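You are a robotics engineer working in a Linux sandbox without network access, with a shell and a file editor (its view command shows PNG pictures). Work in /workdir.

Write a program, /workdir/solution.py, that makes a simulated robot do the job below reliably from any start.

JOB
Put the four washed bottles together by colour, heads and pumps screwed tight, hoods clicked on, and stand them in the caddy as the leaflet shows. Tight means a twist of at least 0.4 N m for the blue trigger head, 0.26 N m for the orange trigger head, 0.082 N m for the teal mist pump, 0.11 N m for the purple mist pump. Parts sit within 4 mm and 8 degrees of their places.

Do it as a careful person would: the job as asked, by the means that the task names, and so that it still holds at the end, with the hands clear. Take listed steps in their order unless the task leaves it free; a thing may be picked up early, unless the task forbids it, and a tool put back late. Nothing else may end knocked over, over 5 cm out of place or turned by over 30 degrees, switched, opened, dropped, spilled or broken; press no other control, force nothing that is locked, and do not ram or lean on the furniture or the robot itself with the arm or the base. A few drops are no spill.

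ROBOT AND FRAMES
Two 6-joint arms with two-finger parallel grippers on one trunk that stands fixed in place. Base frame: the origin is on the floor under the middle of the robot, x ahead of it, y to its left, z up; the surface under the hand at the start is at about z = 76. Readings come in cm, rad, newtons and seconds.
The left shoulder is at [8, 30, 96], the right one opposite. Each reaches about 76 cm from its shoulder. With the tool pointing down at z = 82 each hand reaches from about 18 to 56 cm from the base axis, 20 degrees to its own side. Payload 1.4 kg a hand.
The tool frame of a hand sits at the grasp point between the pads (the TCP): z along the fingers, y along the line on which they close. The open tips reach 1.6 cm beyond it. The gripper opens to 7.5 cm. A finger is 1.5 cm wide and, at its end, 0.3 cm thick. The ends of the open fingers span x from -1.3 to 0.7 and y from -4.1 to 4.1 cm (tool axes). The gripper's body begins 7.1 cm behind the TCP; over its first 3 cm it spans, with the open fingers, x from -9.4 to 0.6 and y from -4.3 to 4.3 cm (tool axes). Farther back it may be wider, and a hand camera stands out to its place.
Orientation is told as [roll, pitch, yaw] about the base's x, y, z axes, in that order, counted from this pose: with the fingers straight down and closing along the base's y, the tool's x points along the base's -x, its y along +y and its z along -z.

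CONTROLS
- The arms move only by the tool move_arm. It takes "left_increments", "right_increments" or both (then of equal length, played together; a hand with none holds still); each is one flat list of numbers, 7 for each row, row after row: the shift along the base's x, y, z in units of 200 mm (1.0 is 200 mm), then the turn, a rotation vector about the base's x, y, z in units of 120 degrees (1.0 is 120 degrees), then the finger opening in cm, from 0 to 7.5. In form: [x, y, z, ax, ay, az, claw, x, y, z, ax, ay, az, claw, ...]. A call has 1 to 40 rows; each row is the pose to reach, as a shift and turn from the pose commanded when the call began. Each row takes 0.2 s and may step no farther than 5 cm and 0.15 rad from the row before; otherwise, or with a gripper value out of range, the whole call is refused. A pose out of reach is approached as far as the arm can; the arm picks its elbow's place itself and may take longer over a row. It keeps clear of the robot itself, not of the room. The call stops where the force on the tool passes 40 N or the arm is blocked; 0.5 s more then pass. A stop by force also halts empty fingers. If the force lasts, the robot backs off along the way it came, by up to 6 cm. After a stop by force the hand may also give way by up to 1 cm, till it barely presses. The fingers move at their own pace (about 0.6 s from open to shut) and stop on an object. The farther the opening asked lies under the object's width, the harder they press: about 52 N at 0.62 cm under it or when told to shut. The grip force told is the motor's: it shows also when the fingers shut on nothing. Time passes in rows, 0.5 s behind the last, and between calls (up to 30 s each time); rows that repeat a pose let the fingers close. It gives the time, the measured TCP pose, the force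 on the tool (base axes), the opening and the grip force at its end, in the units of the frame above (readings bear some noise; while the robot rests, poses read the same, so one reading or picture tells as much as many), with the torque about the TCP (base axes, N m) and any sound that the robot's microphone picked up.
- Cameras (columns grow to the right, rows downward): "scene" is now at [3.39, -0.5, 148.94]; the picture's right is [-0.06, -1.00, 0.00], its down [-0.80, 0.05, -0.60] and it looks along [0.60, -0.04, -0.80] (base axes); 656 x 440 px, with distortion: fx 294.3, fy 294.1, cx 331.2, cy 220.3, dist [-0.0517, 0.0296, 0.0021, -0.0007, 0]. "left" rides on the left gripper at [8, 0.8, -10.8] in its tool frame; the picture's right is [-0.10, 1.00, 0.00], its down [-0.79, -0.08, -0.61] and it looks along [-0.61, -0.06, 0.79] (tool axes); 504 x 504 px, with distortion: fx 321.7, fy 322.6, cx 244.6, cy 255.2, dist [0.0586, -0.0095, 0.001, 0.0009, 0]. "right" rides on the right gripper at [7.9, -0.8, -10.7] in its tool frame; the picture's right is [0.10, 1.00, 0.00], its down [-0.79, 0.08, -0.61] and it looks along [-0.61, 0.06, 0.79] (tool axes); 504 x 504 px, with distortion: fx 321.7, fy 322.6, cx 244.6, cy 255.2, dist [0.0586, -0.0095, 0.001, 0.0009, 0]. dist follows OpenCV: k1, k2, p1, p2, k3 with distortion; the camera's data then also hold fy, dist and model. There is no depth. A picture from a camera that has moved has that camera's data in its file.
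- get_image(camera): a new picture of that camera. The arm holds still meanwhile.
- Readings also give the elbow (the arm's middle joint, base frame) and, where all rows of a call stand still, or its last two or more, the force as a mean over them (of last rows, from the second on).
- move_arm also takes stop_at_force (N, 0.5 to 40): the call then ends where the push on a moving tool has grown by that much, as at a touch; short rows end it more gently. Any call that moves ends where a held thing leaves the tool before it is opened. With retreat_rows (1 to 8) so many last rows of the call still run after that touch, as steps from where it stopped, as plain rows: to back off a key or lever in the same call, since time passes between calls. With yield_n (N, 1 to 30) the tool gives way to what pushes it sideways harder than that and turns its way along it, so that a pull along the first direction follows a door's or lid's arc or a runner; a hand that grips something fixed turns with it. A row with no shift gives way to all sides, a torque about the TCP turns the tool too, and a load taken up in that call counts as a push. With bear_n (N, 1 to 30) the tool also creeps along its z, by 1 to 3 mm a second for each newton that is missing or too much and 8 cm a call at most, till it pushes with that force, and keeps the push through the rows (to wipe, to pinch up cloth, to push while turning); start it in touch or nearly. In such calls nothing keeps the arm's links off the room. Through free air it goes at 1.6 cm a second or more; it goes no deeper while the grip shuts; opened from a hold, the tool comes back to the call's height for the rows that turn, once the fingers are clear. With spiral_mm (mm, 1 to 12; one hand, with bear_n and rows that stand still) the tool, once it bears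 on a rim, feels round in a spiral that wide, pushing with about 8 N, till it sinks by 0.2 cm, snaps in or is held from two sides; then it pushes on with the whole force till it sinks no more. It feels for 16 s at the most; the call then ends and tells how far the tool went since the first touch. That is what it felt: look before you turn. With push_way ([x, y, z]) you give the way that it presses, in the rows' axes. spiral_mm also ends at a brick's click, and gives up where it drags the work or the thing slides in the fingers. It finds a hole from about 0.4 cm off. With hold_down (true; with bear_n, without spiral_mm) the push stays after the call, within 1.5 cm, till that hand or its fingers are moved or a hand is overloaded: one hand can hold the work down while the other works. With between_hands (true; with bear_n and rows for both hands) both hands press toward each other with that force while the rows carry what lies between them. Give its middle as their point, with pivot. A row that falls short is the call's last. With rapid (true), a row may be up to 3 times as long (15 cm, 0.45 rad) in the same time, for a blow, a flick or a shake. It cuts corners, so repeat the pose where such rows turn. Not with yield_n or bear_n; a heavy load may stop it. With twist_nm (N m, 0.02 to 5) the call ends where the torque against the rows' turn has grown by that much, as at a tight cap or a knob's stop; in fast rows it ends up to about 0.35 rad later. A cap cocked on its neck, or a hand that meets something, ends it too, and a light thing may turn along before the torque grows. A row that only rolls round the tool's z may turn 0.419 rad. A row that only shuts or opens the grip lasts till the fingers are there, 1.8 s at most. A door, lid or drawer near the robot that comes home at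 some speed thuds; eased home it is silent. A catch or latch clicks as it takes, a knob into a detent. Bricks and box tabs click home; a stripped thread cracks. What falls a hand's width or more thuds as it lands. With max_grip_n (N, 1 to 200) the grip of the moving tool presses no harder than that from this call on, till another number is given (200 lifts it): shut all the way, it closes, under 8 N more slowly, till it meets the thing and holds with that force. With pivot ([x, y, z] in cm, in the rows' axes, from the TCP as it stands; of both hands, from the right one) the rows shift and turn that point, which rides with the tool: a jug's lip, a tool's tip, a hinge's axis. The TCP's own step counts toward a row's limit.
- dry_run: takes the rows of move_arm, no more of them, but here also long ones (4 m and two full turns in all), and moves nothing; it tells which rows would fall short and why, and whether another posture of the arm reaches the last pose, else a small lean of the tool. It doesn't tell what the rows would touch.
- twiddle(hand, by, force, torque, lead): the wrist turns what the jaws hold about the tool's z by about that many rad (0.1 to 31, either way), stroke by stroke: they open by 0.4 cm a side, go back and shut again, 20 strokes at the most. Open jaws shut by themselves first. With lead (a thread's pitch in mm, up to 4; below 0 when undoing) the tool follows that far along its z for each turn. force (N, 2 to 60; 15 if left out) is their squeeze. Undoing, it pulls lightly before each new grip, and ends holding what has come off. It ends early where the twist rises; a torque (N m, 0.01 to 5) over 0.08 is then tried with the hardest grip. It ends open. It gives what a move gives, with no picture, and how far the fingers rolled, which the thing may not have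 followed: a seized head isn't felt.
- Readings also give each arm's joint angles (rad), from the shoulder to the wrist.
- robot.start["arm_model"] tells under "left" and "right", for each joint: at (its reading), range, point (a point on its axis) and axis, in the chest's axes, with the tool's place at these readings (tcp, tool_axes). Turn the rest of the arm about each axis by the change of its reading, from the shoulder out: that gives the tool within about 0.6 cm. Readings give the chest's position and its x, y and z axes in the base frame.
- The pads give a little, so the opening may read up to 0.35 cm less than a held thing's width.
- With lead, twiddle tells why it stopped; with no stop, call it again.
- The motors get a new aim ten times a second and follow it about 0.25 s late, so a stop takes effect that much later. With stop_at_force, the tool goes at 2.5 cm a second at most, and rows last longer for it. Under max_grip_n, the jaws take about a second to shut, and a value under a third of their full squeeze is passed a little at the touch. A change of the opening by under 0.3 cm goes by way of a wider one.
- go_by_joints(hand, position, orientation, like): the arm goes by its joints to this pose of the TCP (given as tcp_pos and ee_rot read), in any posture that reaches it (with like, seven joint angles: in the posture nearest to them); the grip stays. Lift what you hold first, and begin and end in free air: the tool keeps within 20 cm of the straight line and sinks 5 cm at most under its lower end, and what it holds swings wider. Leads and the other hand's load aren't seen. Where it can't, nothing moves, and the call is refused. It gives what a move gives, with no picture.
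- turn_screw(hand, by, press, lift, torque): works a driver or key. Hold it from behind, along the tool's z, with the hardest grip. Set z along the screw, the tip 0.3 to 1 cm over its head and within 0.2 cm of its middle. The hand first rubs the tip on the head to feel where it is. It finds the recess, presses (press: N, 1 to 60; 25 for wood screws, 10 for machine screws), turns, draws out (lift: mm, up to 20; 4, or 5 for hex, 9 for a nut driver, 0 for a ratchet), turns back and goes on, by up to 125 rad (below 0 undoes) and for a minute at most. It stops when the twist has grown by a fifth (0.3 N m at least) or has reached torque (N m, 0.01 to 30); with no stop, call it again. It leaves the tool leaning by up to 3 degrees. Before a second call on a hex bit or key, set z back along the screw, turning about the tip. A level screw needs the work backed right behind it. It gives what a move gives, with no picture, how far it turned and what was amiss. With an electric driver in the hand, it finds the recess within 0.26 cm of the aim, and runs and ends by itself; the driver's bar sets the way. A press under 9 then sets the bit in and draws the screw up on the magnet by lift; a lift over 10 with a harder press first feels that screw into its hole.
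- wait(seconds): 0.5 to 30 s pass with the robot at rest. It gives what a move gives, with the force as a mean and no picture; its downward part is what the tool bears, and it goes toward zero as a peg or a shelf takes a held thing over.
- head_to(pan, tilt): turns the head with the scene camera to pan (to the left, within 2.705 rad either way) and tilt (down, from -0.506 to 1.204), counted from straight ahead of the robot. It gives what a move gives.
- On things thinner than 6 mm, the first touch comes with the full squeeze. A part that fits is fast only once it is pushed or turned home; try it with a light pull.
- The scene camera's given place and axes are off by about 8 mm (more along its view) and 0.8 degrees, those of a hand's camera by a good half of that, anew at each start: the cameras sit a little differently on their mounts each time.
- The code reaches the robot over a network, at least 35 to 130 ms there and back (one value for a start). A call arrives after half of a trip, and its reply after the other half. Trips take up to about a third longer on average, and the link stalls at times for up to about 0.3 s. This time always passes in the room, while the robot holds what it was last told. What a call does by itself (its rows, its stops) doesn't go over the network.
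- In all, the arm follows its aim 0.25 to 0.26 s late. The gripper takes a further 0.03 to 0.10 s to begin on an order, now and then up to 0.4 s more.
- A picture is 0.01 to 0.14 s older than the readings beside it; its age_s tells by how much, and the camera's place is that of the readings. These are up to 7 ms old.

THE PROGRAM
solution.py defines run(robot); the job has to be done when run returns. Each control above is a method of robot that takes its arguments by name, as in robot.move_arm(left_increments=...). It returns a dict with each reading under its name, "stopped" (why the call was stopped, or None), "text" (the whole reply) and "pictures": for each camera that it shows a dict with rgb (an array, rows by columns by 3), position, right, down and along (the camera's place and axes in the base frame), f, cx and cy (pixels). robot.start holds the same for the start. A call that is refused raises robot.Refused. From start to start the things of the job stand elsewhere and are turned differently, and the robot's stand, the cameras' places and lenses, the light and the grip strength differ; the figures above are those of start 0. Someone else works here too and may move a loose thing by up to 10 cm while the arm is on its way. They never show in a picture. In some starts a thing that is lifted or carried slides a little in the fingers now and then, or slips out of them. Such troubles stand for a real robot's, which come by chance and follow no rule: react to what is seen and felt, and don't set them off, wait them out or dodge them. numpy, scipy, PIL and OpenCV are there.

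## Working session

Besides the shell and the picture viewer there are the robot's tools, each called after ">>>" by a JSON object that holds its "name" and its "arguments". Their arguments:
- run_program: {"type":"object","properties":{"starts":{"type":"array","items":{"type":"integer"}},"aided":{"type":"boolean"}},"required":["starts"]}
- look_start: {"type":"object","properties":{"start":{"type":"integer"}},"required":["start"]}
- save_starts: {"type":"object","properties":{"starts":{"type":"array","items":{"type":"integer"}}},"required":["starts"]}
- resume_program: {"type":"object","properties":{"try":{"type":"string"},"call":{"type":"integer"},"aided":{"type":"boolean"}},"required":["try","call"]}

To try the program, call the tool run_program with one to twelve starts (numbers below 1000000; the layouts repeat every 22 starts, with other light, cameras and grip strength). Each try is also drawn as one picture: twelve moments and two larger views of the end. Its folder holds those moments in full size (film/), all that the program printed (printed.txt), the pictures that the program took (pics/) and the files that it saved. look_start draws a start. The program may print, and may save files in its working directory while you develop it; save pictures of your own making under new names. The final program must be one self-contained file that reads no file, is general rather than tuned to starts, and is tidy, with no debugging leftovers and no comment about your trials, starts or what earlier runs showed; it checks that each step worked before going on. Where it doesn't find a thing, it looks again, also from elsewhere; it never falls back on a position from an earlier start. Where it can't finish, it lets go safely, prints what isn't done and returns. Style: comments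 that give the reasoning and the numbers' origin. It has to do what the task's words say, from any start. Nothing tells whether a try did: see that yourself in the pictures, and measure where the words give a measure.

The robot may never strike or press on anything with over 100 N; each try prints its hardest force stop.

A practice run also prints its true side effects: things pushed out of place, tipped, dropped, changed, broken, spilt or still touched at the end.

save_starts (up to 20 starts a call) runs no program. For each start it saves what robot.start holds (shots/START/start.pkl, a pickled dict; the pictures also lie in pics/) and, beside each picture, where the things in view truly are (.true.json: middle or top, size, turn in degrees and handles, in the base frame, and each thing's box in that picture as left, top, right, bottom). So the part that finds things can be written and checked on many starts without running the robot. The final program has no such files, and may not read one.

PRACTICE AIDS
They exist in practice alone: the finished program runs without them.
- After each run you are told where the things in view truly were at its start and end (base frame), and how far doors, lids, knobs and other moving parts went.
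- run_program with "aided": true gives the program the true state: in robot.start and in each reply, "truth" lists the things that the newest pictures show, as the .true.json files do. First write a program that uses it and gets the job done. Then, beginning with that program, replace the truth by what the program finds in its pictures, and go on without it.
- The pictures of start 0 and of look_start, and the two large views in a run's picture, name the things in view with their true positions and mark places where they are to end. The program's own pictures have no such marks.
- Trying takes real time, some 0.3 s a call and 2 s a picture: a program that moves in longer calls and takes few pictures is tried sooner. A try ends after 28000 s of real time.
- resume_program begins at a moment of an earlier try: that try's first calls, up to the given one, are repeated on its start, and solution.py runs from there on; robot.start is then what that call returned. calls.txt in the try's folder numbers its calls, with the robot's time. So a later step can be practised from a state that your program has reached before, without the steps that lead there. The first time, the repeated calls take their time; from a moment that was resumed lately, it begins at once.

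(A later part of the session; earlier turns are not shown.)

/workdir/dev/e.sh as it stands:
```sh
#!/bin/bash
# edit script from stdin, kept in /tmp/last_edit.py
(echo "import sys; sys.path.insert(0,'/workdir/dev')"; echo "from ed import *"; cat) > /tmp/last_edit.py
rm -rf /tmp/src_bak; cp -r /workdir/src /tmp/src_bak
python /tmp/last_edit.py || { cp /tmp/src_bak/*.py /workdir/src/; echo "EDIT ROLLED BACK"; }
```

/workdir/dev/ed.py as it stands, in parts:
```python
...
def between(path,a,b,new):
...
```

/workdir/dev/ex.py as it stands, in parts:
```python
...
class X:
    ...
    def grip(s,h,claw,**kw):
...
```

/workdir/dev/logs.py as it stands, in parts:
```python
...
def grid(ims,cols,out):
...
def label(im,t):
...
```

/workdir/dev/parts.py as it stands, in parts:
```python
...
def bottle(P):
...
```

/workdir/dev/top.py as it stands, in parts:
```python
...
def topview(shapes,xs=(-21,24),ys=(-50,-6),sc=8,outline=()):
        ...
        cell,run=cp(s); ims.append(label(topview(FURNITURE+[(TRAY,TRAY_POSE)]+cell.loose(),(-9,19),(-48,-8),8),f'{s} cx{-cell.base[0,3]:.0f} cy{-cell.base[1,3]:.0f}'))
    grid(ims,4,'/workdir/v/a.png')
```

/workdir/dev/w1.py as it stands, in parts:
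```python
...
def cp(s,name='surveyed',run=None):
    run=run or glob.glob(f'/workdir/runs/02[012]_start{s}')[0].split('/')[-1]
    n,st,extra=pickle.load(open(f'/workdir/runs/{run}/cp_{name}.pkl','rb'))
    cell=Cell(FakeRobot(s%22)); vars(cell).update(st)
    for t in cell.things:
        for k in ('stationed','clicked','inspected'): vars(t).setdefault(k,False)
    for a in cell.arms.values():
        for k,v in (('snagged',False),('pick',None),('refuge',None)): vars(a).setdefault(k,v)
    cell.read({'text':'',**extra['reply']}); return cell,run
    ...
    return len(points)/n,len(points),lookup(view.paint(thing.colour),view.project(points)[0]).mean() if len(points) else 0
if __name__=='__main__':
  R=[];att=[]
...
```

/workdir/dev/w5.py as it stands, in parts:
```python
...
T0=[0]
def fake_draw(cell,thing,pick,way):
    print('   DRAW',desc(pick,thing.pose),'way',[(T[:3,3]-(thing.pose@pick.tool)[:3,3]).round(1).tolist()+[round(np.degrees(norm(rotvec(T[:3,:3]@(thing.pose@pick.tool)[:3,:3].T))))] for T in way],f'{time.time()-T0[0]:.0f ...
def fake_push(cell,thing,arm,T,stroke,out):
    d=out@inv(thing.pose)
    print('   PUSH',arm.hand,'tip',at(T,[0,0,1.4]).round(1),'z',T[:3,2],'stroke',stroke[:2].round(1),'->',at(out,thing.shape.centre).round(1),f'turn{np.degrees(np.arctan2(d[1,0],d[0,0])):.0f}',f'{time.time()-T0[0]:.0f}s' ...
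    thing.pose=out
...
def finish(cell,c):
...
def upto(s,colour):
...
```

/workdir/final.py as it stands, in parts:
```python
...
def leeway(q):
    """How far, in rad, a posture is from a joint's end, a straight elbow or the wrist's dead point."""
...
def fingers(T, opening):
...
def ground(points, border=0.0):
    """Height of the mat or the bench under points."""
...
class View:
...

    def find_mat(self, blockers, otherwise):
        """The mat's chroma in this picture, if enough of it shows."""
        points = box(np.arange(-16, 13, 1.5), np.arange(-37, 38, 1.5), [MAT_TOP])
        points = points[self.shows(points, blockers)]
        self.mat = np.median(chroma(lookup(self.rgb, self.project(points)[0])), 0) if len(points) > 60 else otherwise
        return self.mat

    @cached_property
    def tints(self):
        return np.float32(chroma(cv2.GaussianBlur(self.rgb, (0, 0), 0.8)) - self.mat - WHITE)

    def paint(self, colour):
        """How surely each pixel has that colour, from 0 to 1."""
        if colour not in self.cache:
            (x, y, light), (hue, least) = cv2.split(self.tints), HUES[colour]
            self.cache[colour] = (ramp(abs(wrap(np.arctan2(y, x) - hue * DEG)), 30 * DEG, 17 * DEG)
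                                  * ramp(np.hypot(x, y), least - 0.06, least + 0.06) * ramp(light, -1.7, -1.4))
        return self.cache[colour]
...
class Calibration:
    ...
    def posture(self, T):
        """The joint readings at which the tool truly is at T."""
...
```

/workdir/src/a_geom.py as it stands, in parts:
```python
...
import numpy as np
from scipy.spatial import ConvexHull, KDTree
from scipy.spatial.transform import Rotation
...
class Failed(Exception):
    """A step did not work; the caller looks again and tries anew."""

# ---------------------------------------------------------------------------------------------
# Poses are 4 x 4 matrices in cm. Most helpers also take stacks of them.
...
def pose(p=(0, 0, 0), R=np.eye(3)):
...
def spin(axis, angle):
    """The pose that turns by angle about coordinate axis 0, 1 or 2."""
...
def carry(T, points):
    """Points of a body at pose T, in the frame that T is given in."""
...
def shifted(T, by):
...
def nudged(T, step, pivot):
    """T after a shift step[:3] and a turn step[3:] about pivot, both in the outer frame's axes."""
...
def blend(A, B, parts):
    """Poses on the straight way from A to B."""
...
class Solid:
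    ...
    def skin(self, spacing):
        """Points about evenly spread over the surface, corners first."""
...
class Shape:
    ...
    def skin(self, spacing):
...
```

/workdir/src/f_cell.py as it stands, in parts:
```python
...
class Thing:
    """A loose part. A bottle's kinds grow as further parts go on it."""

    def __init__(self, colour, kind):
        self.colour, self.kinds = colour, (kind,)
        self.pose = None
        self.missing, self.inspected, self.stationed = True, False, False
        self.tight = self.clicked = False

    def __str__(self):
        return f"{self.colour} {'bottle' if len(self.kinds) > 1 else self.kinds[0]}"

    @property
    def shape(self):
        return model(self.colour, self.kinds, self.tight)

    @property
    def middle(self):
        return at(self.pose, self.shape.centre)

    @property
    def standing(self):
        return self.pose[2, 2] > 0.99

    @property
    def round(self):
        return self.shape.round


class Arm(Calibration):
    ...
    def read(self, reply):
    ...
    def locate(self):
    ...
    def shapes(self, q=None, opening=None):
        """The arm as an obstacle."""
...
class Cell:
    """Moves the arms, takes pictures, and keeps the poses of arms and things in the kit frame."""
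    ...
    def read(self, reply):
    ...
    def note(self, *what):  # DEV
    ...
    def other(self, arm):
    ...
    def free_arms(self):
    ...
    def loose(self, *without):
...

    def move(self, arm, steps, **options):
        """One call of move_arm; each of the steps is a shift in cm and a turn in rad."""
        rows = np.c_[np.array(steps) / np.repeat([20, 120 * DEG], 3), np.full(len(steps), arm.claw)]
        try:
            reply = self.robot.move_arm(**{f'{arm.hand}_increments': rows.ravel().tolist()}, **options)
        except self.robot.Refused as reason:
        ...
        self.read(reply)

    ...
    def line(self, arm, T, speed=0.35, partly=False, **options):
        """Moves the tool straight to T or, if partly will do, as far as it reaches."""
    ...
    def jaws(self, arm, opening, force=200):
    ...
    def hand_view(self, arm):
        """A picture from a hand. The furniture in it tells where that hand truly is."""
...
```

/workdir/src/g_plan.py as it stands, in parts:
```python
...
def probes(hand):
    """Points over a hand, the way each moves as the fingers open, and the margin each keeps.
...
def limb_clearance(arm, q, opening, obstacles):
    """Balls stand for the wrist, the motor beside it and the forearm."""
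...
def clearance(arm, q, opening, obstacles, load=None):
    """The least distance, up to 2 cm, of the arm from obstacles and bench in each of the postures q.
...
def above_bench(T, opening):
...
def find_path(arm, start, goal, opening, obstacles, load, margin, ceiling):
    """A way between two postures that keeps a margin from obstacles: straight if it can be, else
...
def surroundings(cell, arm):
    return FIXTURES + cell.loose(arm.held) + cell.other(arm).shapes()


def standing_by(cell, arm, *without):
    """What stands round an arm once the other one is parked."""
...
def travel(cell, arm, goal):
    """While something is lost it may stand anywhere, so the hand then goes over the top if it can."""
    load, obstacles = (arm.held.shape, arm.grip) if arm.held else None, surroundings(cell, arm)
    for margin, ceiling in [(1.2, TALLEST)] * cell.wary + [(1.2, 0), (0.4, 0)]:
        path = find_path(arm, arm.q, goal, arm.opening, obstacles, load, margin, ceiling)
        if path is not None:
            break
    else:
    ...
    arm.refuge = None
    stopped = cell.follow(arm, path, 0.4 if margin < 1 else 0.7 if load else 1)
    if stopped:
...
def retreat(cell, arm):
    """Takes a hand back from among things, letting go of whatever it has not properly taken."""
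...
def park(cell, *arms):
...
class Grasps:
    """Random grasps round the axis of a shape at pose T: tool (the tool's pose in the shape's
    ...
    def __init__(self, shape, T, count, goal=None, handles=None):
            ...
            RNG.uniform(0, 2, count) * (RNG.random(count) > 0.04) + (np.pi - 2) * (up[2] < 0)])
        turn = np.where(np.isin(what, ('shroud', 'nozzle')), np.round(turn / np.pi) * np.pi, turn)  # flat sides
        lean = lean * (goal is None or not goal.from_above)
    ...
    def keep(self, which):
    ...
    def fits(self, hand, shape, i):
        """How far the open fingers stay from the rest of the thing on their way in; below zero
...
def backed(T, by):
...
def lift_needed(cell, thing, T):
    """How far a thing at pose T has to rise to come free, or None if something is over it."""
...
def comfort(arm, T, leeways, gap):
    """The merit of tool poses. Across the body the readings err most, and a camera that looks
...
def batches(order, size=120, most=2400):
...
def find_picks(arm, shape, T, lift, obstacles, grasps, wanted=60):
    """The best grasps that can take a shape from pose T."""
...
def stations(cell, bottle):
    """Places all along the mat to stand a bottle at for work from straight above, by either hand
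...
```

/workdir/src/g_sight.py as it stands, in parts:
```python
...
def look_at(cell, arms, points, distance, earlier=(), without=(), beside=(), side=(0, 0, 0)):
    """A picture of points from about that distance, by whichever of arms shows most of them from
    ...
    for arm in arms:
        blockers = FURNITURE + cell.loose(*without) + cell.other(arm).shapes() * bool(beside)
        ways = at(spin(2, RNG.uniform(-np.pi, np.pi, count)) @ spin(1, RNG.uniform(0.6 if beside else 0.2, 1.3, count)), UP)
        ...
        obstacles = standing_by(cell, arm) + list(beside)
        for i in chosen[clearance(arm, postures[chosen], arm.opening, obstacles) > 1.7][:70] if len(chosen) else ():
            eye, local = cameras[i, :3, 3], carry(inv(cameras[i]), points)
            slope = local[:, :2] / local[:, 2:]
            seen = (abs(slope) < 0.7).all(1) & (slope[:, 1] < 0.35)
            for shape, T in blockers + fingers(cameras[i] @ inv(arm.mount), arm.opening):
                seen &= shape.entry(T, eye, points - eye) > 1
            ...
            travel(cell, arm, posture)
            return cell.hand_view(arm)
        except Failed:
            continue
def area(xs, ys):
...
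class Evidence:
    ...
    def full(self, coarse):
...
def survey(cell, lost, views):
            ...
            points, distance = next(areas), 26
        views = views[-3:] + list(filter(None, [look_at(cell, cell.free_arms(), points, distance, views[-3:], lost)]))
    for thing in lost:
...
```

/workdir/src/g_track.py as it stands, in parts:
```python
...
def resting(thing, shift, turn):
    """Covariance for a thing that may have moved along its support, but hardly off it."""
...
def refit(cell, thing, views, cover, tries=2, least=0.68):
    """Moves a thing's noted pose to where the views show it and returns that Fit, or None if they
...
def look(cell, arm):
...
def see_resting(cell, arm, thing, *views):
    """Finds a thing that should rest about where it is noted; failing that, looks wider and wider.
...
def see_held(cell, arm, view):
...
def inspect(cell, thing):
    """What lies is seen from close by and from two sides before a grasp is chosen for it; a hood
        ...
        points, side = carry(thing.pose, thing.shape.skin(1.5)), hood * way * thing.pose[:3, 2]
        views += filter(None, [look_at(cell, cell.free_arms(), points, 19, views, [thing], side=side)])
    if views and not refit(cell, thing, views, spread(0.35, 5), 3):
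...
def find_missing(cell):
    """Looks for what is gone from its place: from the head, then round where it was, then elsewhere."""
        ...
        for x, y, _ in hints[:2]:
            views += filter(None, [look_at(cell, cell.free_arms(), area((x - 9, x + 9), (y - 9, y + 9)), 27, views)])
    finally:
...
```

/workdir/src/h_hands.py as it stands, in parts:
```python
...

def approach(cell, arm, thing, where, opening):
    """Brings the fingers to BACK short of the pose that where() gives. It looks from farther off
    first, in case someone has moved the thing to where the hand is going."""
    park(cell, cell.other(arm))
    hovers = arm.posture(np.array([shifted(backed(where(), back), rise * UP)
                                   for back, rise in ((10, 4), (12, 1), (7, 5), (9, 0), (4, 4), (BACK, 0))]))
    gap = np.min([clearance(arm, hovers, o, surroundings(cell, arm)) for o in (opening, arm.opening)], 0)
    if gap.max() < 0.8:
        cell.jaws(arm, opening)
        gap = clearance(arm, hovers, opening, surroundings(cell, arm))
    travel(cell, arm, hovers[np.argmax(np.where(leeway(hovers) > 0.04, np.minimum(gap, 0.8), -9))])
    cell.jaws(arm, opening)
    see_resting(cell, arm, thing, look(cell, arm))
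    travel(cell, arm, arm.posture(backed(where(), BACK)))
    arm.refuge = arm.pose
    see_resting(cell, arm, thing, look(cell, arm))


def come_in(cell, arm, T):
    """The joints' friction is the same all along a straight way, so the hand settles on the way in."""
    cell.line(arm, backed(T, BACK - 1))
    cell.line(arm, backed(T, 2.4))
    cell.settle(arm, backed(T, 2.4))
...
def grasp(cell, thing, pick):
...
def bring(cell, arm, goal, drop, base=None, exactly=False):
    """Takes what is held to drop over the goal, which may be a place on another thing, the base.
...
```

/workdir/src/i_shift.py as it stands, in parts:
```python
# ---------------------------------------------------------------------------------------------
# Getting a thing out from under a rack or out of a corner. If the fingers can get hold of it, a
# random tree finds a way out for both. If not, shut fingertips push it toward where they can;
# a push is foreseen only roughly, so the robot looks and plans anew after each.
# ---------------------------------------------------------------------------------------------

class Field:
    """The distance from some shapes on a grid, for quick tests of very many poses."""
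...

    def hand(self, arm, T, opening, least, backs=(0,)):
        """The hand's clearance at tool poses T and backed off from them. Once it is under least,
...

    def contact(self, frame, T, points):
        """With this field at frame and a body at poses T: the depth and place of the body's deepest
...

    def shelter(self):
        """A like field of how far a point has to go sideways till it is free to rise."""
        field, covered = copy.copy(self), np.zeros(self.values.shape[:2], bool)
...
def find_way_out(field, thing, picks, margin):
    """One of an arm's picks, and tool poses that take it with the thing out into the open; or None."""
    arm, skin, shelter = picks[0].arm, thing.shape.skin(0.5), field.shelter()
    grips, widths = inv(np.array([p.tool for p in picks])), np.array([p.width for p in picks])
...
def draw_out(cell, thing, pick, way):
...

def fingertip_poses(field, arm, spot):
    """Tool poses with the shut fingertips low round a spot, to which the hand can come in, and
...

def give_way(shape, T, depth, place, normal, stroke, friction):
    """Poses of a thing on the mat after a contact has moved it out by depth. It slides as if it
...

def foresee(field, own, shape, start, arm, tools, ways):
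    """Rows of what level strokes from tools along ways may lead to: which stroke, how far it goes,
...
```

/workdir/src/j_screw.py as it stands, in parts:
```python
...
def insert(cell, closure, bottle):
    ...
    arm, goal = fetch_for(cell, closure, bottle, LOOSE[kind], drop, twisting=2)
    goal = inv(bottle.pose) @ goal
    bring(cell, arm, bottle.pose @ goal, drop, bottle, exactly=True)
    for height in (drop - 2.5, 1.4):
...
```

```bash
cd /workdir; dev/e.sh <<'E'
import re
for f in ('g_plan','g_sight','h_hands','i_shift','j_screw'):
    p=f'/workdir/src/{f}.py'; s=open(p).read()
    s=s.replace("FIXTURES + cell.loose(arm.held) + cell.other(arm).shapes()","@@KEEP@@")
    s=s.replace("FIXTURES + cell.loose(arm.held)","cell.scenery()").replace("FIXTURES + cell.loose(","cell.scenery(")
    s=s.replace("@@KEEP@@","FIXTURES + cell.loose(arm.held) + cell.other(arm).shapes()")
    open(p,'w').write(s)
sub('f_cell',"""    def move(self, arm, steps""","""    def scenery(self, *without):
        \"\"\"The furniture and the things that are in no hand.\"\"\"
        return FIXTURES + self.loose(*without, *(arm.held for arm in self.arms.values()))

    def move(self, arm, steps""")
sub('f_cell',"""    @property
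    def parked(self):""","""    @property
    def load(self):
        return (self.held.shape, self.grip) if self.held else None

    @property
    def parked(self):""")
sub('f_cell',"""        self.tight = self.clicked = False
""","""        self.tight = self.clicked = False
        self.pushes = 0
""")
sub('g_plan',"""    load, obstacles = (arm.held.shape, arm.grip) if arm.held else None, surroundings(cell, arm)
    for margin, ceiling in [(1.2, TALLEST)] * cell.wary + [(1.2, 0), (0.4, 0)]:
        path = find_path(arm, arm.q, goal, arm.opening, obstacles, load, margin, ceiling)""","""    for margin, ceiling in [(1.2, TALLEST)] * cell.wary + [(1.2, 0), (0.4, 0)]:
        path = find_path(arm, arm.q, goal, arm.opening, surroundings(cell, arm), arm.load, margin, ceiling)""")
sub('g_plan',"0.7 if load else 1)","0.7 if arm.held else 1)")
sub('g_plan',"""        turn = np.where(np.isin(what, ('shroud', 'nozzle'))""","""        turn += (what == 'tube') * RNG.normal(0, 0.6, count)  # a tube stands off the mat
        turn = np.where(np.isin(what, ('shroud', 'nozzle'))""")
# looking with a loaded hand
sub('g_sight',"blockers = FURNITURE + cell.loose(*without) + cell","blockers = FURNITURE + cell.loose(arm.held, *without) + cell")
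sub('g_sight',"""        for i in chosen[clearance(arm, postures[chosen], arm.opening, obstacles) > 1.7][:70] if len(chosen) else ():
            eye, local = cameras[i, :3, 3], carry(inv(cameras[i]), points)
""","""        for i in chosen[clearance(arm, postures[chosen], arm.opening, obstacles, arm.load) > 1.7][:70] if len(chosen) else ():
            eye, tool, local = cameras[i, :3, 3], cameras[i] @ inv(arm.mount), carry(inv(cameras[i]), points)
""")
sub('g_sight',"blockers + fingers(cameras[i] @ inv(arm.mount), arm.opening):","blockers + fingers(tool, arm.opening) + ([(arm.held.shape, tool @ arm.grip)] if arm.held else []):")
sub('g_sight',"""            return cell.hand_view(arm)
""","""            view = cell.hand_view(arm)
            view.robot += [(arm.held.shape, inv(arm.mount) @ arm.grip, 0.3)] if arm.held else []
            return view
""")
sub('g_sight',"look_at(cell, cell.free_arms(), points, distance, views[-3:], lost)","look_at(cell, cell.arms.values(), points, distance, views[-3:], lost)")
sub('g_track',"look_at(cell, cell.free_arms(), points, 19","look_at(cell, cell.arms.values(), points, 19")
sub('g_track',"look_at(cell, cell.free_arms(), area((x - 9","look_at(cell, cell.arms.values(), area((x - 9")
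between('h_hands',"def approach(","def come_in(",'''def approach(cell, arm, thing, where, opening):
    """Brings the hand to BACK short of the pose that where() gives. It looks from farther off
    first, in case someone has moved the thing to where the hand is going."""
    park(cell, cell.other(arm))
    hovers = arm.posture(np.array([shifted(backed(where(), back), rise * UP)
                                   for back, rise in ((10, 4), (12, 1), (7, 5), (9, 0), (4, 4), (BACK, 0))]))
    gap = [clearance(arm, hovers, jaws, surroundings(cell, arm), arm.load) for jaws in (opening, arm.opening)]
    if np.min(gap, 0).max() < 0.8 and not arm.held:
        cell.jaws(arm, opening)
        gap.pop()
    travel(cell, arm, hovers[np.argmax(np.where(leeway(hovers) > 0.04, np.min(gap, 0).clip(max=0.8), -9))])
    if not arm.held:
        cell.jaws(arm, opening)
    see_resting(cell, arm, thing, look(cell, arm))
    travel(cell, arm, arm.posture(backed(where(), BACK)))
    arm.refuge, view = arm.pose, look(cell, arm)
    see_resting(cell, arm, thing, view)
    if arm.held:
        see_held(cell, arm, view)


''')
between('i_shift',"# Getting a thing out","# ------",'''# Getting a thing out from under a rack or out of a corner. If the fingers can get hold of it, a
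# random tree finds a way out for both. If not, it is pushed toward where they can, with the shut
# fingertips or with the tube of a held pump or head, which reaches much farther in. A push is
# foreseen only roughly, so the robot looks and plans anew after each.
''')
between('i_shift',"    def hand(self, arm, T","    def contact(",'''    def hand(self, arm, T, opening, least, backs=(0,), load=None):
        """The clearance of a hand and its load at tool poses T and backed off from them. Once it
        is under least, it is not worked out further."""
        points, slide, margin = probes(arm.hand)
        if load:
            more = carry(load[1], load[0].skin(0.4))
            points, slide, margin = np.r_[more, points], np.r_[0 * more, slide], np.r_[0 * more[:, 0], margin]
        found, opening = np.full(len(T), 9.0), np.zeros(len(T)) + opening
        for part, back in itertools.product((np.s_[::31], np.s_[::6], np.s_[:]), backs):
            for i in batches(np.flatnonzero(found > least), 1000, len(T)):
                values = self.at(backed(T[i], back), points[part], slide[part, 1], opening[i])
                found[i] = np.minimum(found[i], (values - margin[part]).min(1))
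        return found

    def arm(self, arm, T, opening, least, backs=(0,), load=None):
        """The same for the whole arm, and below zero out of its reach."""
        found, opening = self.hand(arm, T, opening, least, backs, load), np.zeros(len(T)) + opening
        for back in {backs[0], backs[-1]}:
            for i in batches(np.flatnonzero(found > least), 5000, len(T)):
                q = arm.posture(backed(T[i], back))
                found[i] = np.minimum(found[i], np.where(leeway(q) > 0.07, limb_clearance(arm, q, opening[i], self.shapes), -1))
        return found

''')
between('i_shift',"    def shelter(self):","        \"\"\"A like","    @cached_property\n    def shelter(self):\n")
sub('i_shift',"field.shelter()","field.shelter")
between('i_shift',"def fingertip_poses(","def give_way(",'''class Outlook:
    """For poses of a thing on the mat: how far it has to slide and turn, round all that is in its
    way, till it lies open to a grasp. Where a hand can take hold of it, the rest counts half."""

    STEPS, HALF = np.array([0.7, 0.7, 10 * DEG]), 26  # such a turn moves its ends about a step far

    def __init__(self, field, thing, arms):
        self.thing, span, skin = copy.copy(thing), range(-self.HALF, self.HALF + 1), thing.shape.skin(0.7)
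        x, y, yaw = (box(span, span, range(36)) * self.STEPS).T
        T = nudged(thing.pose, np.c_[x, y, np.zeros((len(x), 3)), yaw], thing.middle)
        free = np.concatenate([field.at(shifted(part, hover(thing)), skin).min(1) > 0.12 for part in np.array_split(T, 80)])
        free &= at(T, thing.shape.centre)[:, 0] > BENCH_X[0] + 7
        grasps = Grasps(thing.shape, thing.pose, 8000)
        grasps.keep((above_bench(thing.pose @ grasps.tool, grasps.opening) > 0.3) & (grasps.opening - grasps.width > 0.8))
        grasps.keep(np.argsort(-grasps.merit - RNG.uniform(0, 4, len(grasps.tool)))[:500])
        grasps.keep(grasps.fits('left', thing.shape, slice(None)) > 0.25)
        i = RNG.permutation(np.flatnonzero(free))[:7000]
        k = RNG.integers(len(grasps.tool), size=len(i) * 12)
        tools = np.repeat(T[i], 12, 0) @ grasps.tool[k]
        i = i[sum(field.arm(arm, tools, grasps.opening[k], 0.35, WAY_IN) > 0.35 for arm in arms).reshape(-1, 12).any(1)]
        self.toll, far = np.where(free, 0, 12.0).reshape(len(span), -1, 36), np.full(len(T), 99.0)
        far[i[field.shelter.at(T[i], skin).max(1) == 0]] = 0
        far = self.flood(far)
        far[i] /= 2
        self.far = self.flood(far).reshape(self.toll.shape)

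    def flood(self, far):
        far, before = far.reshape(self.toll.shape), None
        steps = self.STEPS[0] * norm(np.mgrid[-1:2, -1:2, -1:2], axis=0)
        while not np.array_equal(far, before):
            before = far
            far = np.minimum(far, ndimage.grey_erosion(far + self.toll, structure=-steps, mode='wrap'))
        return far.ravel()

    def __call__(self, T):
        shift, turn = at(T, self.thing.shape.centre) - self.thing.middle, T @ inv(self.thing.pose)
        cells = np.stack([shift[..., 0], shift[..., 1], np.arctan2(turn[..., 1, 0], turn[..., 0, 0])], -1) / self.STEPS
        return ndimage.map_coordinates(self.far, np.moveaxis(cells + [self.HALF, self.HALF, 0], -1, 0), order=1, mode='grid-wrap')


def hover(thing):
    """The shift that holds a thing just clear of what it lies on."""
    corners = carry(thing.pose, thing.shape.corners)
    return (0.45 - np.min(corners[:, 2] - ground(corners))) * UP


''')
between('i_shift',"def foresee(",None,'''class Pusher:
    """Level strokes at a thing by one arm, with its fingertips or the tube that it holds."""

    BACKS, LENGTHS = WAY_IN + (7, 9), np.arange(1, 10)

    def __init__(self, field, arm, thing):
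        self.field, self.arm, self.thing = field, arm, thing
        self.own = Field([(thing.shape, HOME)], thing.shape.low - 2, thing.shape.high + 2, False)
        self.opening, self.tip = arm.opening * bool(arm.held), pushing_tip(arm)
        points, slide, _ = probes(arm.hand)
        self.points = (points + self.opening * slide)[points[:, 2] > -4][::4]
        if arm.held:
            self.points = np.r_[self.points, np.linspace(self.tip, arm.grip[:3, 3], 45)]
        self.tools, self.merits = self.find_poses()

    def find_poses(self, count=30000):
        """Tool poses with the tip low round the thing, to which the hand can come in, and their
        merits. Tight places are found by varying the poses that fit near by."""
        arm, spot = self.arm, self.thing.middle
        tips = spot + RNG.normal(0, 7, (count, 3))
        tips[:, 2] = ground(tips) + RNG.uniform(0.45, 2.8, count)
        around, tilt, roll = RNG.uniform(0, [2 * np.pi, 65 * DEG, 2 * np.pi], (count, 3)).T
        T = pose(tips) @ spin(2, around) @ spin(1, tilt) @ spin(2, roll) @ TOOL_DOWN
        for _ in range(5):
            tips = T[:, :3, 3] - ground(T[:, :3, 3])[:, None] * UP
            T, tips = T[tips[:, 2] < 2.8] @ pose(-self.tip), tips[tips[:, 2] < 2.8]
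            gap = self.field.arm(arm, T, self.opening, 0.3, self.BACKS, arm.load)
            merits = comfort(arm, T, leeway(arm.posture(T)), gap - 0.2)
            best = np.argsort(-merits - 99 * (gap > 0.3))[:np.sum(gap > 0.3)]
            # One for each small cell and side that the hand comes from.
            best = best[np.unique(np.c_[tips[best] // [0.8, 0.8, 0.8], T[best, :2, 2] > 0], axis=0, return_index=True)[1]]
            found, T = (T[best], merits[best]), T[best] @ pose(self.tip)
            if len(T):
                near = np.argsort(norm(T[:, :3, 3] - spot, axis=1) * RNG.random(len(T)))
                again = T[near[np.arange(count) % min(len(T), 2000)]]
                T = np.r_[T, nudged(again, RNG.normal(size=(count, 6)) * [0.8, 0.8, 0.4, 0.12, 0.12, 0.2], again[:, :3, 3])]
        return found

    def foresee(self, start, tools, ways):
        """Where strokes from tools along ways leave the thing after each of LENGTHS, and whether it
        has jammed by then or the pusher would ride up on it."""
        shape, up = self.thing.shape, hover(self.thing)
        T, stuck, found = np.tile(start, (len(tools), 1, 1)), np.zeros(len(tools), bool), []
        for far in np.arange(0.25, self.LENGTHS[-1] + 0.1, 0.25):
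            hand = shifted(tools, far * ways + 0.3 * UP)  # a touch counts only if the hand may be a little high
            for _ in range(2):
                depth, place, normal = self.own.contact(T, hand, self.points)
                T = give_way(shape, T, depth + 0.15, place, -normal, ways[:, :2], 0.5)
                deep, spot, out = self.field.contact(HOME, shifted(T, up), shape.skin(0.7))
                T = give_way(shape, T, deep + 0.1, spot, out, ways[:, :2], 0)
            stuck = stuck | (self.own.contact(T, hand, self.points)[0] > 0.15) | (depth > 0) & (norm(normal, axis=1) < 0.5)
            found += [(T, stuck)] * (far in self.LENGTHS)
        return [np.stack(column, 1) for column in zip(*found)]

    def strokes(self, start, outlook, count):
        """The best pushes on the thing at pose start: how far it then still has to go, what they
        cost in risk, and the arguments of push()."""
        arm, own, local = self.arm, self.own, inv(start) @ self.tools
        i = np.flatnonzero(own.at(local, self.points).min(1) < 1.3)
        i = i[own.hand(arm, local[i], self.opening, 0.35, WAY_IN, arm.load) > 0.35]
        i = i[RNG.integers(len(i), size=4 * count)] if len(i) else i
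        ways = at(spin(2, RNG.uniform(0, 2 * np.pi, len(i))), [1, 0, 0])
        meets = own.at(inv(start) @ shifted(self.tools[i], 1.2 * ways + 0.3 * UP), self.points).min(1) < 0.2
        i, ways = i[meets][:count], ways[meets][:count]
        if not len(i):
            return []
        gap = np.full((len(i), len(self.LENGTHS) + 1), 0.8)
        for n, far in enumerate(self.LENGTHS):
            k, gap[:, n + 1] = gap[:, n] > 0.3, gap[:, n]
            ends = shifted(self.tools[i[k]], far * ways[k])
            gap[k, n + 1] = np.minimum(gap[k, n], self.field.arm(arm, ends, self.opening, 0.3, load=arm.load))
        risks = np.where(gap[:, 1:] > 0.3, 3 + 0.1 * self.LENGTHS - 0.3 * self.merits[i, None] - gap[:, 1:], 99).clip(0.5)
        outcomes, stuck = self.foresee(start, self.tools[i], ways)
        k = np.argsort((outlook(outcomes) + 99 * stuck + risks).min(1))[:50]
        # Of these, those are best that also work from a little aside.
        shaken = nudged(np.repeat(self.tools[i[k]], 6, 0), RNG.normal(size=(6 * len(k), 6)) * [0.25, 0.25, 0.1, 0, 0, 0], UP)
        others, jams = self.foresee(start, shaken, np.repeat(ways[k], 6, 0))
        left = outlook(others).reshape(len(k), 6, -1).mean(1)
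        risks = risks[k] + 99 * stuck[k] + 6 * jams.reshape(len(k), 6, -1).mean(1)
        return [(left[j, n], risks[j, n], (arm, self.tools[i[k[j]]], self.LENGTHS[n] * ways[k[j]], outcomes[k[j], n]))
                for j, n in enumerate((left + risks).argmin(1)) if risks[j, n] < 99]


def pushing_tip(arm):
    return at(arm.grip, arm.held.shape.low[2] * UP) if arm.held else FINGERTIP * UP


def find_push(cell, field, thing, arms):
    """The arguments of a push that brings a thing well on its way, or of the first of several that
    do. None if no push helps."""
    outlook, pushers = Outlook(field, thing, cell.arms.values()), [Pusher(field, arm, thing) for arm in arms]
    now = outlook(thing.pose[None])[0]
    queue, seen, count, best = [(now, 0, 0, thing.pose, None)], set(), itertools.count(1), (np.inf, None)
    for tried in range(40):
        if not queue or best[0] < now + 0.1 * tried:
            break
        _, _, spent, start, first = heapq.heappop(queue)
        for left, risk, move in (s for pusher in pushers for s in pusher.strokes(start, outlook, 300 if first else 900)):
            key = tuple(carry(move[3], np.array([-3 * UP, 3 * UP]))[:, :2].ravel() // 1)
            if left < now - 1:
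                best = min(best, (left + spent + risk, first or move), key=lambda b: b[0])
            if key not in seen:
                seen.add(key)
                heapq.heappush(queue, (left + spent + risk, next(count), spent + risk, move[3], first or move))
    cell.note('text', 'OUTLOOK', now, best[0], tried)
    return best[1]


def push(cell, thing, arm, T, stroke, outcome):
    cell.note('text', 'PUSH', thing, arm.hand, at(T, pushing_tip(arm)), T[:3, 2], stroke, outcome[:3, 3], outcome[:3, 2])
    tip, opening = at(T, pushing_tip(arm)), arm.opening * bool(arm.held)

    def way_out(start):
        return clearance(arm, arm.posture(np.array([backed(start, back) for back in WAY_IN])), opening,
                         cell.scenery(thing), arm.load).min()
    thing.pushes += 1
    approach(cell, arm, thing, lambda: T, opening)
    T = shifted(T, tip - at(T, pushing_tip(arm)))
    if way_out(T) < 0 or thing.shape.gap(thing.pose, tip[None])[0] < 0.1:
        raise Failed(f'the {thing} lies otherwise than it seemed')
    come_in(cell, arm, T)
    thing.pose, thing.missing, thing.inspected = outcome, True, False
    cell.line(arm, shifted(T, stroke), stop_at_force=12)
    # Back along the stroke it might take the thing along again, so it goes only as far as it must.
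    clear = next((A for A in blend(arm.pose, T, np.linspace(0.1, 1, 7)) if way_out(A) > 0.3), T)
    cell.line(arm, clear, stop_at_force=20)
    arm.refuge = backed(clear, BACK)
    retreat(cell, arm)
    view = cell.hand_view(arm)
    if arm.held:
        see_held(cell, arm, view)
    refit(cell, thing, [view], resting(thing, 0.8, 10), 6, 0.86)
    find_missing(cell)
    if thing.missing:
        raise Failed(f'the {thing} is lost')


def field_round(cell, thing):
    x, y, _ = thing.middle
    return Field(cell.scenery(thing), (x - 32, y - 32, BENCH_TOP - 0.5), (x + 32, y + 32, 104), True)


def find_draw(cell, field, thing, arms, least):
    """The arguments of draw_out() with a grasp that has that much room, or None."""
    choices = []
    for arm in arms:
        grasps = Grasps(thing.shape, thing.pose, 100000)
        grasps.keep(field.arm(arm, thing.pose @ grasps.tool, grasps.opening, least, WAY_IN) > least)
        choices += filter(None, [find_picks(arm, thing.shape, thing.pose, 0, standing_by(cell, arm, thing), grasps)[:12]])
    for margin, picks in itertools.product((0.6, 2 * least), sorted(choices, key=lambda picks: -picks[0].merit)):
        found = find_way_out(field, thing, picks, margin)
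        if found:
            return found


def work_free(cell, thing):
    """One move toward freeing a thing that no grasp can lift straight up."""
    if (lift_needed(cell, thing, thing.pose) or 0) > 3:
        raise Failed(f'no grasp reaches the {thing}')
    field = field_round(cell, thing)
    found = find_draw(cell, field, thing, cell.free_arms(), 0.12)
    if found:
        return draw_out(cell, thing, *found)
    found = find_push(cell, field, thing, cell.free_arms())
    if not found:
        raise Failed(f'neither a grasp nor a push frees the {thing}')
    push(cell, thing, *found)


def prod(cell, arm):
    """Before a held pump or head goes into its bottle, its tube serves to push out what lies stuck
    of the next colour. Returns whether it has made a push."""
    colour = dict(itertools.pairwise(CLOSURE)).get(arm.held.colour)
    for thing in cell.things:
        if thing.colour != colour or thing.missing or thing.standing or thing.pushes > 12:
            continue
        lift = lift_needed(cell, thing, thing.pose)
        if lift and any(find_picks(a, thing.shape, thing.pose, lift, standing_by(cell, a, thing),
                                   Grasps(thing.shape, thing.pose, 20000), 1) for a in cell.arms.values()):
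            continue
        field = field_round(cell, thing)
        if not find_draw(cell, field, thing, cell.arms.values(), 0.25):
            inspect(cell, thing)
            found = find_push(cell, field, thing, [arm])
            if found:
                push(cell, thing, *found)
                return True
    return False
''')
sub('a_geom',"from scipy.spatial import ConvexHull, KDTree","from scipy import ndimage\nfrom scipy.spatial import ConvexHull")
sub('j_screw',"""    goal = inv(bottle.pose) @ goal
    bring(cell, arm, bottle.pose @ goal, drop, bottle, exactly=True)""","""    if prod(cell, arm):
        return
    goal = inv(bottle.pose) @ goal
    bring(cell, arm, bottle.pose @ goal, drop, bottle, exactly=True)""")
sub('/workdir/dev/w1.py',"('stationed','clicked','inspected')","('stationed','clicked','inspected','pushes')")
E
python -c "import sys,scipy; print(sys.version,scipy.__version__)"
cat > dev/w9.py <<'E'
# offline: prod with the previous colour's closure, then free
from w5 import *
import w5
from top import topview
IM=[]
def fake_push2(cell,thing,arm,T,stroke,out):
    d=out@inv(thing.pose); tip=at(T,pushing_tip(arm))
    print('   PUSH',arm.hand,'stick' if arm.held else 'fingers','tip',tip.round(1),'z',T[:3,2],'stroke',stroke[:2].round(1),'->',at(out,thing.shape.centre).round(1),f'turn{np.degrees(np.arctan2(d[1,0],d[0,0])):.0f}',f'{time.time()-T0[0]:.0f}s',flush=True); T0[0]=time.time()
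    xs,ys,sc=(-12,19),(-48,-8),8
    im=topview(FURNITURE+[(TRAY,TRAY_POSE)]+cell.loose(arm.held),xs,ys,sc,[(thing.shape,out)]); px=lambda p:(int((ys[1]-p[1])*sc),int((xs[1]-p[0])*sc))
    cv2.arrowedLine(im,px(tip),px(tip+stroke),(0,0,255),2); cv2.line(im,px(tip),px(T[:3,3]),(255,0,255),1); IM.append(label(im,CUR[0]))
    n=RNG.normal(size=6)*[.3,.3,0,0,0,.08]*(NOISE); thing.pose=nudged(out,n,at(out,thing.shape.centre)); thing.pushes+=1
NOISE=0; CUR=['']
lib.push=fake_push2; lib.inspect=lambda *a:None
Cell.note=lambda s,*a:print('     ',*np.round(a[2:],1)) if a[1]=='OUTLOOK' else None
def hold(cell,t):
    arm=cell.arms['right']; arm.held=t; k=t.kinds[0]
    arm.grip=inv(pose([0,0,.7 if k=='pump' else 4.4])@TOOL_DOWN); arm.opening=2.3 if k=='pump' else 1.7; arm.locate(); return arm
if __name__=='__main__':
  for a in sys.argv[1:]:
    s,c=a.split(':'); order=list(CLOSURE); k=[x[0] for x in order].index(c); CUR[0]=a
    cell=upto(s,order[k-1]); b=cell.part(order[k-1],'body'); b.pose=stations(cell,b)[0][0]
    arm=hold(cell,cell.part(order[k-1],CLOSURE[order[k-1]])); print(a,flush=True); T0[0]=time.time()
    while prod(cell,arm): pass
    print(f'   prod over {time.time()-T0[0]:.0f}s')
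    arm.held=None; finish(cell,order[k-1])
    for t in cell.things:
        if t.colour==order[k] and not t.standing: free(cell,t,s)
  if IM: grid(IM[:20],4,os.environ.get('OUT','/workdir/v/a.png'))
E
cd dev; (OUT=/workdir/v/a.png timeout 560 python w9.py 8:b 12:b > /tmp/a.txt 2>&1 &) ; OUT=/workdir/v/b.png timeout 560 python w9.py 0:o 1:b > /tmp/b.txt 2>&1; sleep 5; cat /tmp/a.txt /tmp/b.txt
```

```text
3.13.15 (main, Aug  5 2026, 12:25:43) [GCC 15.3.0] 1.16.1
8:b
      11.7 9.9 1.0
   PUSH right stick tip [  1.6 -22.8  77.8] z [ 0.08  0.06 -0.99] stroke [ 0. -9.] -> [ -2.3 -25.3  78.1] turn-56 25s
      7.6 7.3 1.0
   PUSH right stick tip [  2.3 -31.3  78.4] z [ 0.36  0.06 -0.93] stroke [-4.6 -1.8] -> [ -2.7 -25.4  78.1] turn-30 38s
   prod over 8s
8 blue head [ -2.7 -25.4  78.1] [ 0.06  0.97 -0.22]
   DRAW right tube m4.2 op+2.2 z-4.1 | tilt46 az23 p[ -3.4 -31.8  79.9] lw0.84 way [[1.9, -0.1, 0.3, 0], [4.5, 0.2, 3.2, 38], [4.7, 1.9, 5.6, 68], [5.5, 0.9, 9.6, 76]] 7s
12:b
      9.5 9.3 1.0
   PUSH right stick tip [  1.5 -26.4  79.3] z [ 0.12  0.06 -0.99] stroke [-2.1  2.1] -> [ -3.3 -23.5  78.2] turn12 25s
      10.1 7.4 1.0
   PUSH right stick tip [ -6.  -19.   77.9] z [ 0.66  0.27 -0.7 ] stroke [-2.2 -7.7] -> [ -4.1 -25.6  78.2] turn66 27s
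   prod over 5s
12 blue head [ -4.1 -25.6  78.2] [-0.08 -0.97 -0.22]
   DRAW right nozzle m3.1 op+0.6 z4.7 | tilt33 az16 p[ -9.  -27.4  78.6] lw0.84 way [[-2.8, -0.9, 0.6, 20], [-6.0, 0.2, 1.7, 20]] 3s
0:o
      15.9 13.4 1.0
   PUSH right stick tip [ 13.6 -36.8  77.7] z [ 0.27 -0.17 -0.95] stroke [-0.1  7. ] -> [ 10.  -30.2  78.5] turn45 31s
      11.4 10.9 1.0
   PUSH right stick tip [  4.7 -26.6  77.9] z [ 0.35  0.09 -0.93] stroke [-2.  -7.7] -> [ 10.  -30.4  78.5] turn11 32s
      11.5 11.5 1.0
   PUSH right stick tip [  9.8 -27.3  77.9] z [ 0.73  0.24 -0.64] stroke [-1.9 -3.5] -> [  9.5 -32.1  78.5] turn36 32s
   prod over 10s
0 orange head [  9.5 -32.1  78.5] [0.9  0.44 0.03]
   DRAW right tube m2.4 op+0.9 z-7.9 | tilt39 az22 p[  0.  -36.7  78.6] lw1.01 way [[0.1, 0.3, 1.5, 7], [-1.3, 0.3, 2.2, 31], [-7.2, -2.1, 6.6, 19], [-10.5, -4.5, 6.8, 17]] 4s
1:b
      12.5 9.2 1.0
   PUSH right stick tip [  6.7 -18.1  78.1] z [ 0.54  0.14 -0.83] stroke [-0.9 -8. ] -> [  5.7 -27.2  78.2] turn7 23s
      6.9 6.2 1.0
   PUSH right stick tip [  4.9 -25.8  79.4] z [ 0.49 -0.12 -0.87] stroke [-1.5 -2.6] -> [  4.9 -29.   78.2] turn19 24s
   prod over 4s
1 blue head [  4.9 -29.   78.2] [ 0.87  0.45 -0.2 ]
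   DRAW right tube m3.6 op+1.4 z-7.1 | tilt46 az-8 p[ -3.5 -33.4  80.2] lw0.32 way [[-4.3, -3.5, 6.2, 27], [-6.0, -4.0, 7.2, 32]] 4s
```

```bash
cd /workdir/dev; python mont.py /workdir/v/c.png 1 1 ../v/a.png ../v/b.png >/dev/null 2>&1; (OUT=/workdir/v/d.png timeout 570 python w9.py 2:o 3:o 5:b 6:b > /tmp/a.txt 2>&1 &) ; OUT=/workdir/v/e.png timeout 570 python w9.py 17:b 10:b 10:o 16:o 7:b 12:p 2:b > /tmp/b.txt 2>&1; sleep 5; cat /tmp/a.txt /tmp/b.txt
```

```text
2:o
      25.5 23.1 1.0
   PUSH right stick tip [  9.7 -31.5  78.2] z [ 0.81  0.17 -0.57] stroke [2.2 5.6] -> [ 11.8 -24.7  77.8] turn-18 49s
      11.4 10.5 1.0
   PUSH right stick tip [ 10.6 -22.3  78.6] z [ 0.8  -0.14 -0.58] stroke [ 0.1 -7. ] -> [ 11.3 -30.1  77.8] turn47 43s
   prod over 3s
2 orange head [ 11.3 -30.1  77.8] [ 0.69  0.65 -0.33]
   DRAW right tube m2.9 op+2.2 z-8.7 | tilt39 az-15 p[  3.5 -37.2  81.6] lw0.40 way [[1.4, -4.7, 7.9, 13]] 3s
3:o
      14.4 13.1 1.0
   PUSH right stick tip [ 12.8 -36.4  77.7] z [ 0.22 -0.32 -0.92] stroke [0.4 7. ] -> [  9.9 -29.   78.3] turn43 33s
17:b
      12.1 10.2 1.0
   PUSH right stick tip [  1.7 -26.3  78.4] z [ 0.06 -0.28 -0.96] stroke [-0.9  5.9] -> [ -2.1 -22.2  78. ] turn43 26s
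   prod over 10s
17 blue head [ -2.1 -22.2  78. ] [-0.59 -0.78 -0.22]
   DRAW right tube m3.7 op+0.9 z-4.7 | tilt27 az-21 p[  1.9 -16.5  80.1] lw0.92 way [[0.2, 0.7, 3.5, 33], [-0.3, -3.1, 8.9, 67]] 8s
10:b
   prod over 3s
10 blue head [  9.6 -13.4  78.2] [ 0.26  0.94 -0.2 ]
   DRAW right collar m4.7 op+0.6 z0.3 | tilt20 az-39 p[  9.  -15.4  79. ] lw0.25 way [[0.6, 2.1, 1.8, 16]] 3s
10:o
   prod over 3s
10 orange head [ 11.6 -37.7  79. ] [ 0.41 -0.9   0.17]
   DRAW right nozzle m4.2 op+2.2 z4.7 | tilt46 az15 p[  7.9 -41.5  80.1] lw0.75 way [[2.9, 0.0, 3.0, 0]] 3s
16:o
      16.3 3.9 1.0
   PUSH right stick tip [ 13.7 -34.9  78.1] z [ 0.26  0.37 -0.89] stroke [-8.7 -2.5] -> [  7.  -39.9  78.8] turn67 36s
   prod over 0s
7:b
   prod over 7s
7 blue head [  4.5 -25.7  78.1] [ 0.13 -0.97 -0.22]
   DRAW right tube m2.2 op+0.6 z-8.2 | tilt20 az-2 p[  2.9 -15.4  81.1] lw0.54 way [[-1.1, 0.9, 3.4, 11], [-2.6, 2.0, 6.6, 50], [-3.4, 2.2, 5.7, 57], [-2.5, 2.2, 7.4, 57], [-2.0, 4.1, 9.7, 59]] 8s
12:p
   prod over 5s
12 purple body [18.8 12.6 77.7] [ 1.   -0.03  0.  ]
      2.2 1.8 1.0
   PUSH left fingers tip [13.9  9.8 77.2] z [ 0.58  0.1  -0.81] stroke [1.5 2.6] -> [20.1 13.2 77.7] turn-17 31s
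   free
2:b
   prod over 3s
2 blue head [ 10.  -11.1  78.1] [ 0.18  0.97 -0.18]
   DRAW right collar m5.5 op+0.6 z0.3 | tilt14 az-23 p[  9.5 -13.3  78.8] lw0.52 way [[0.5, 1.7, 2.2, 11]] 3s
```

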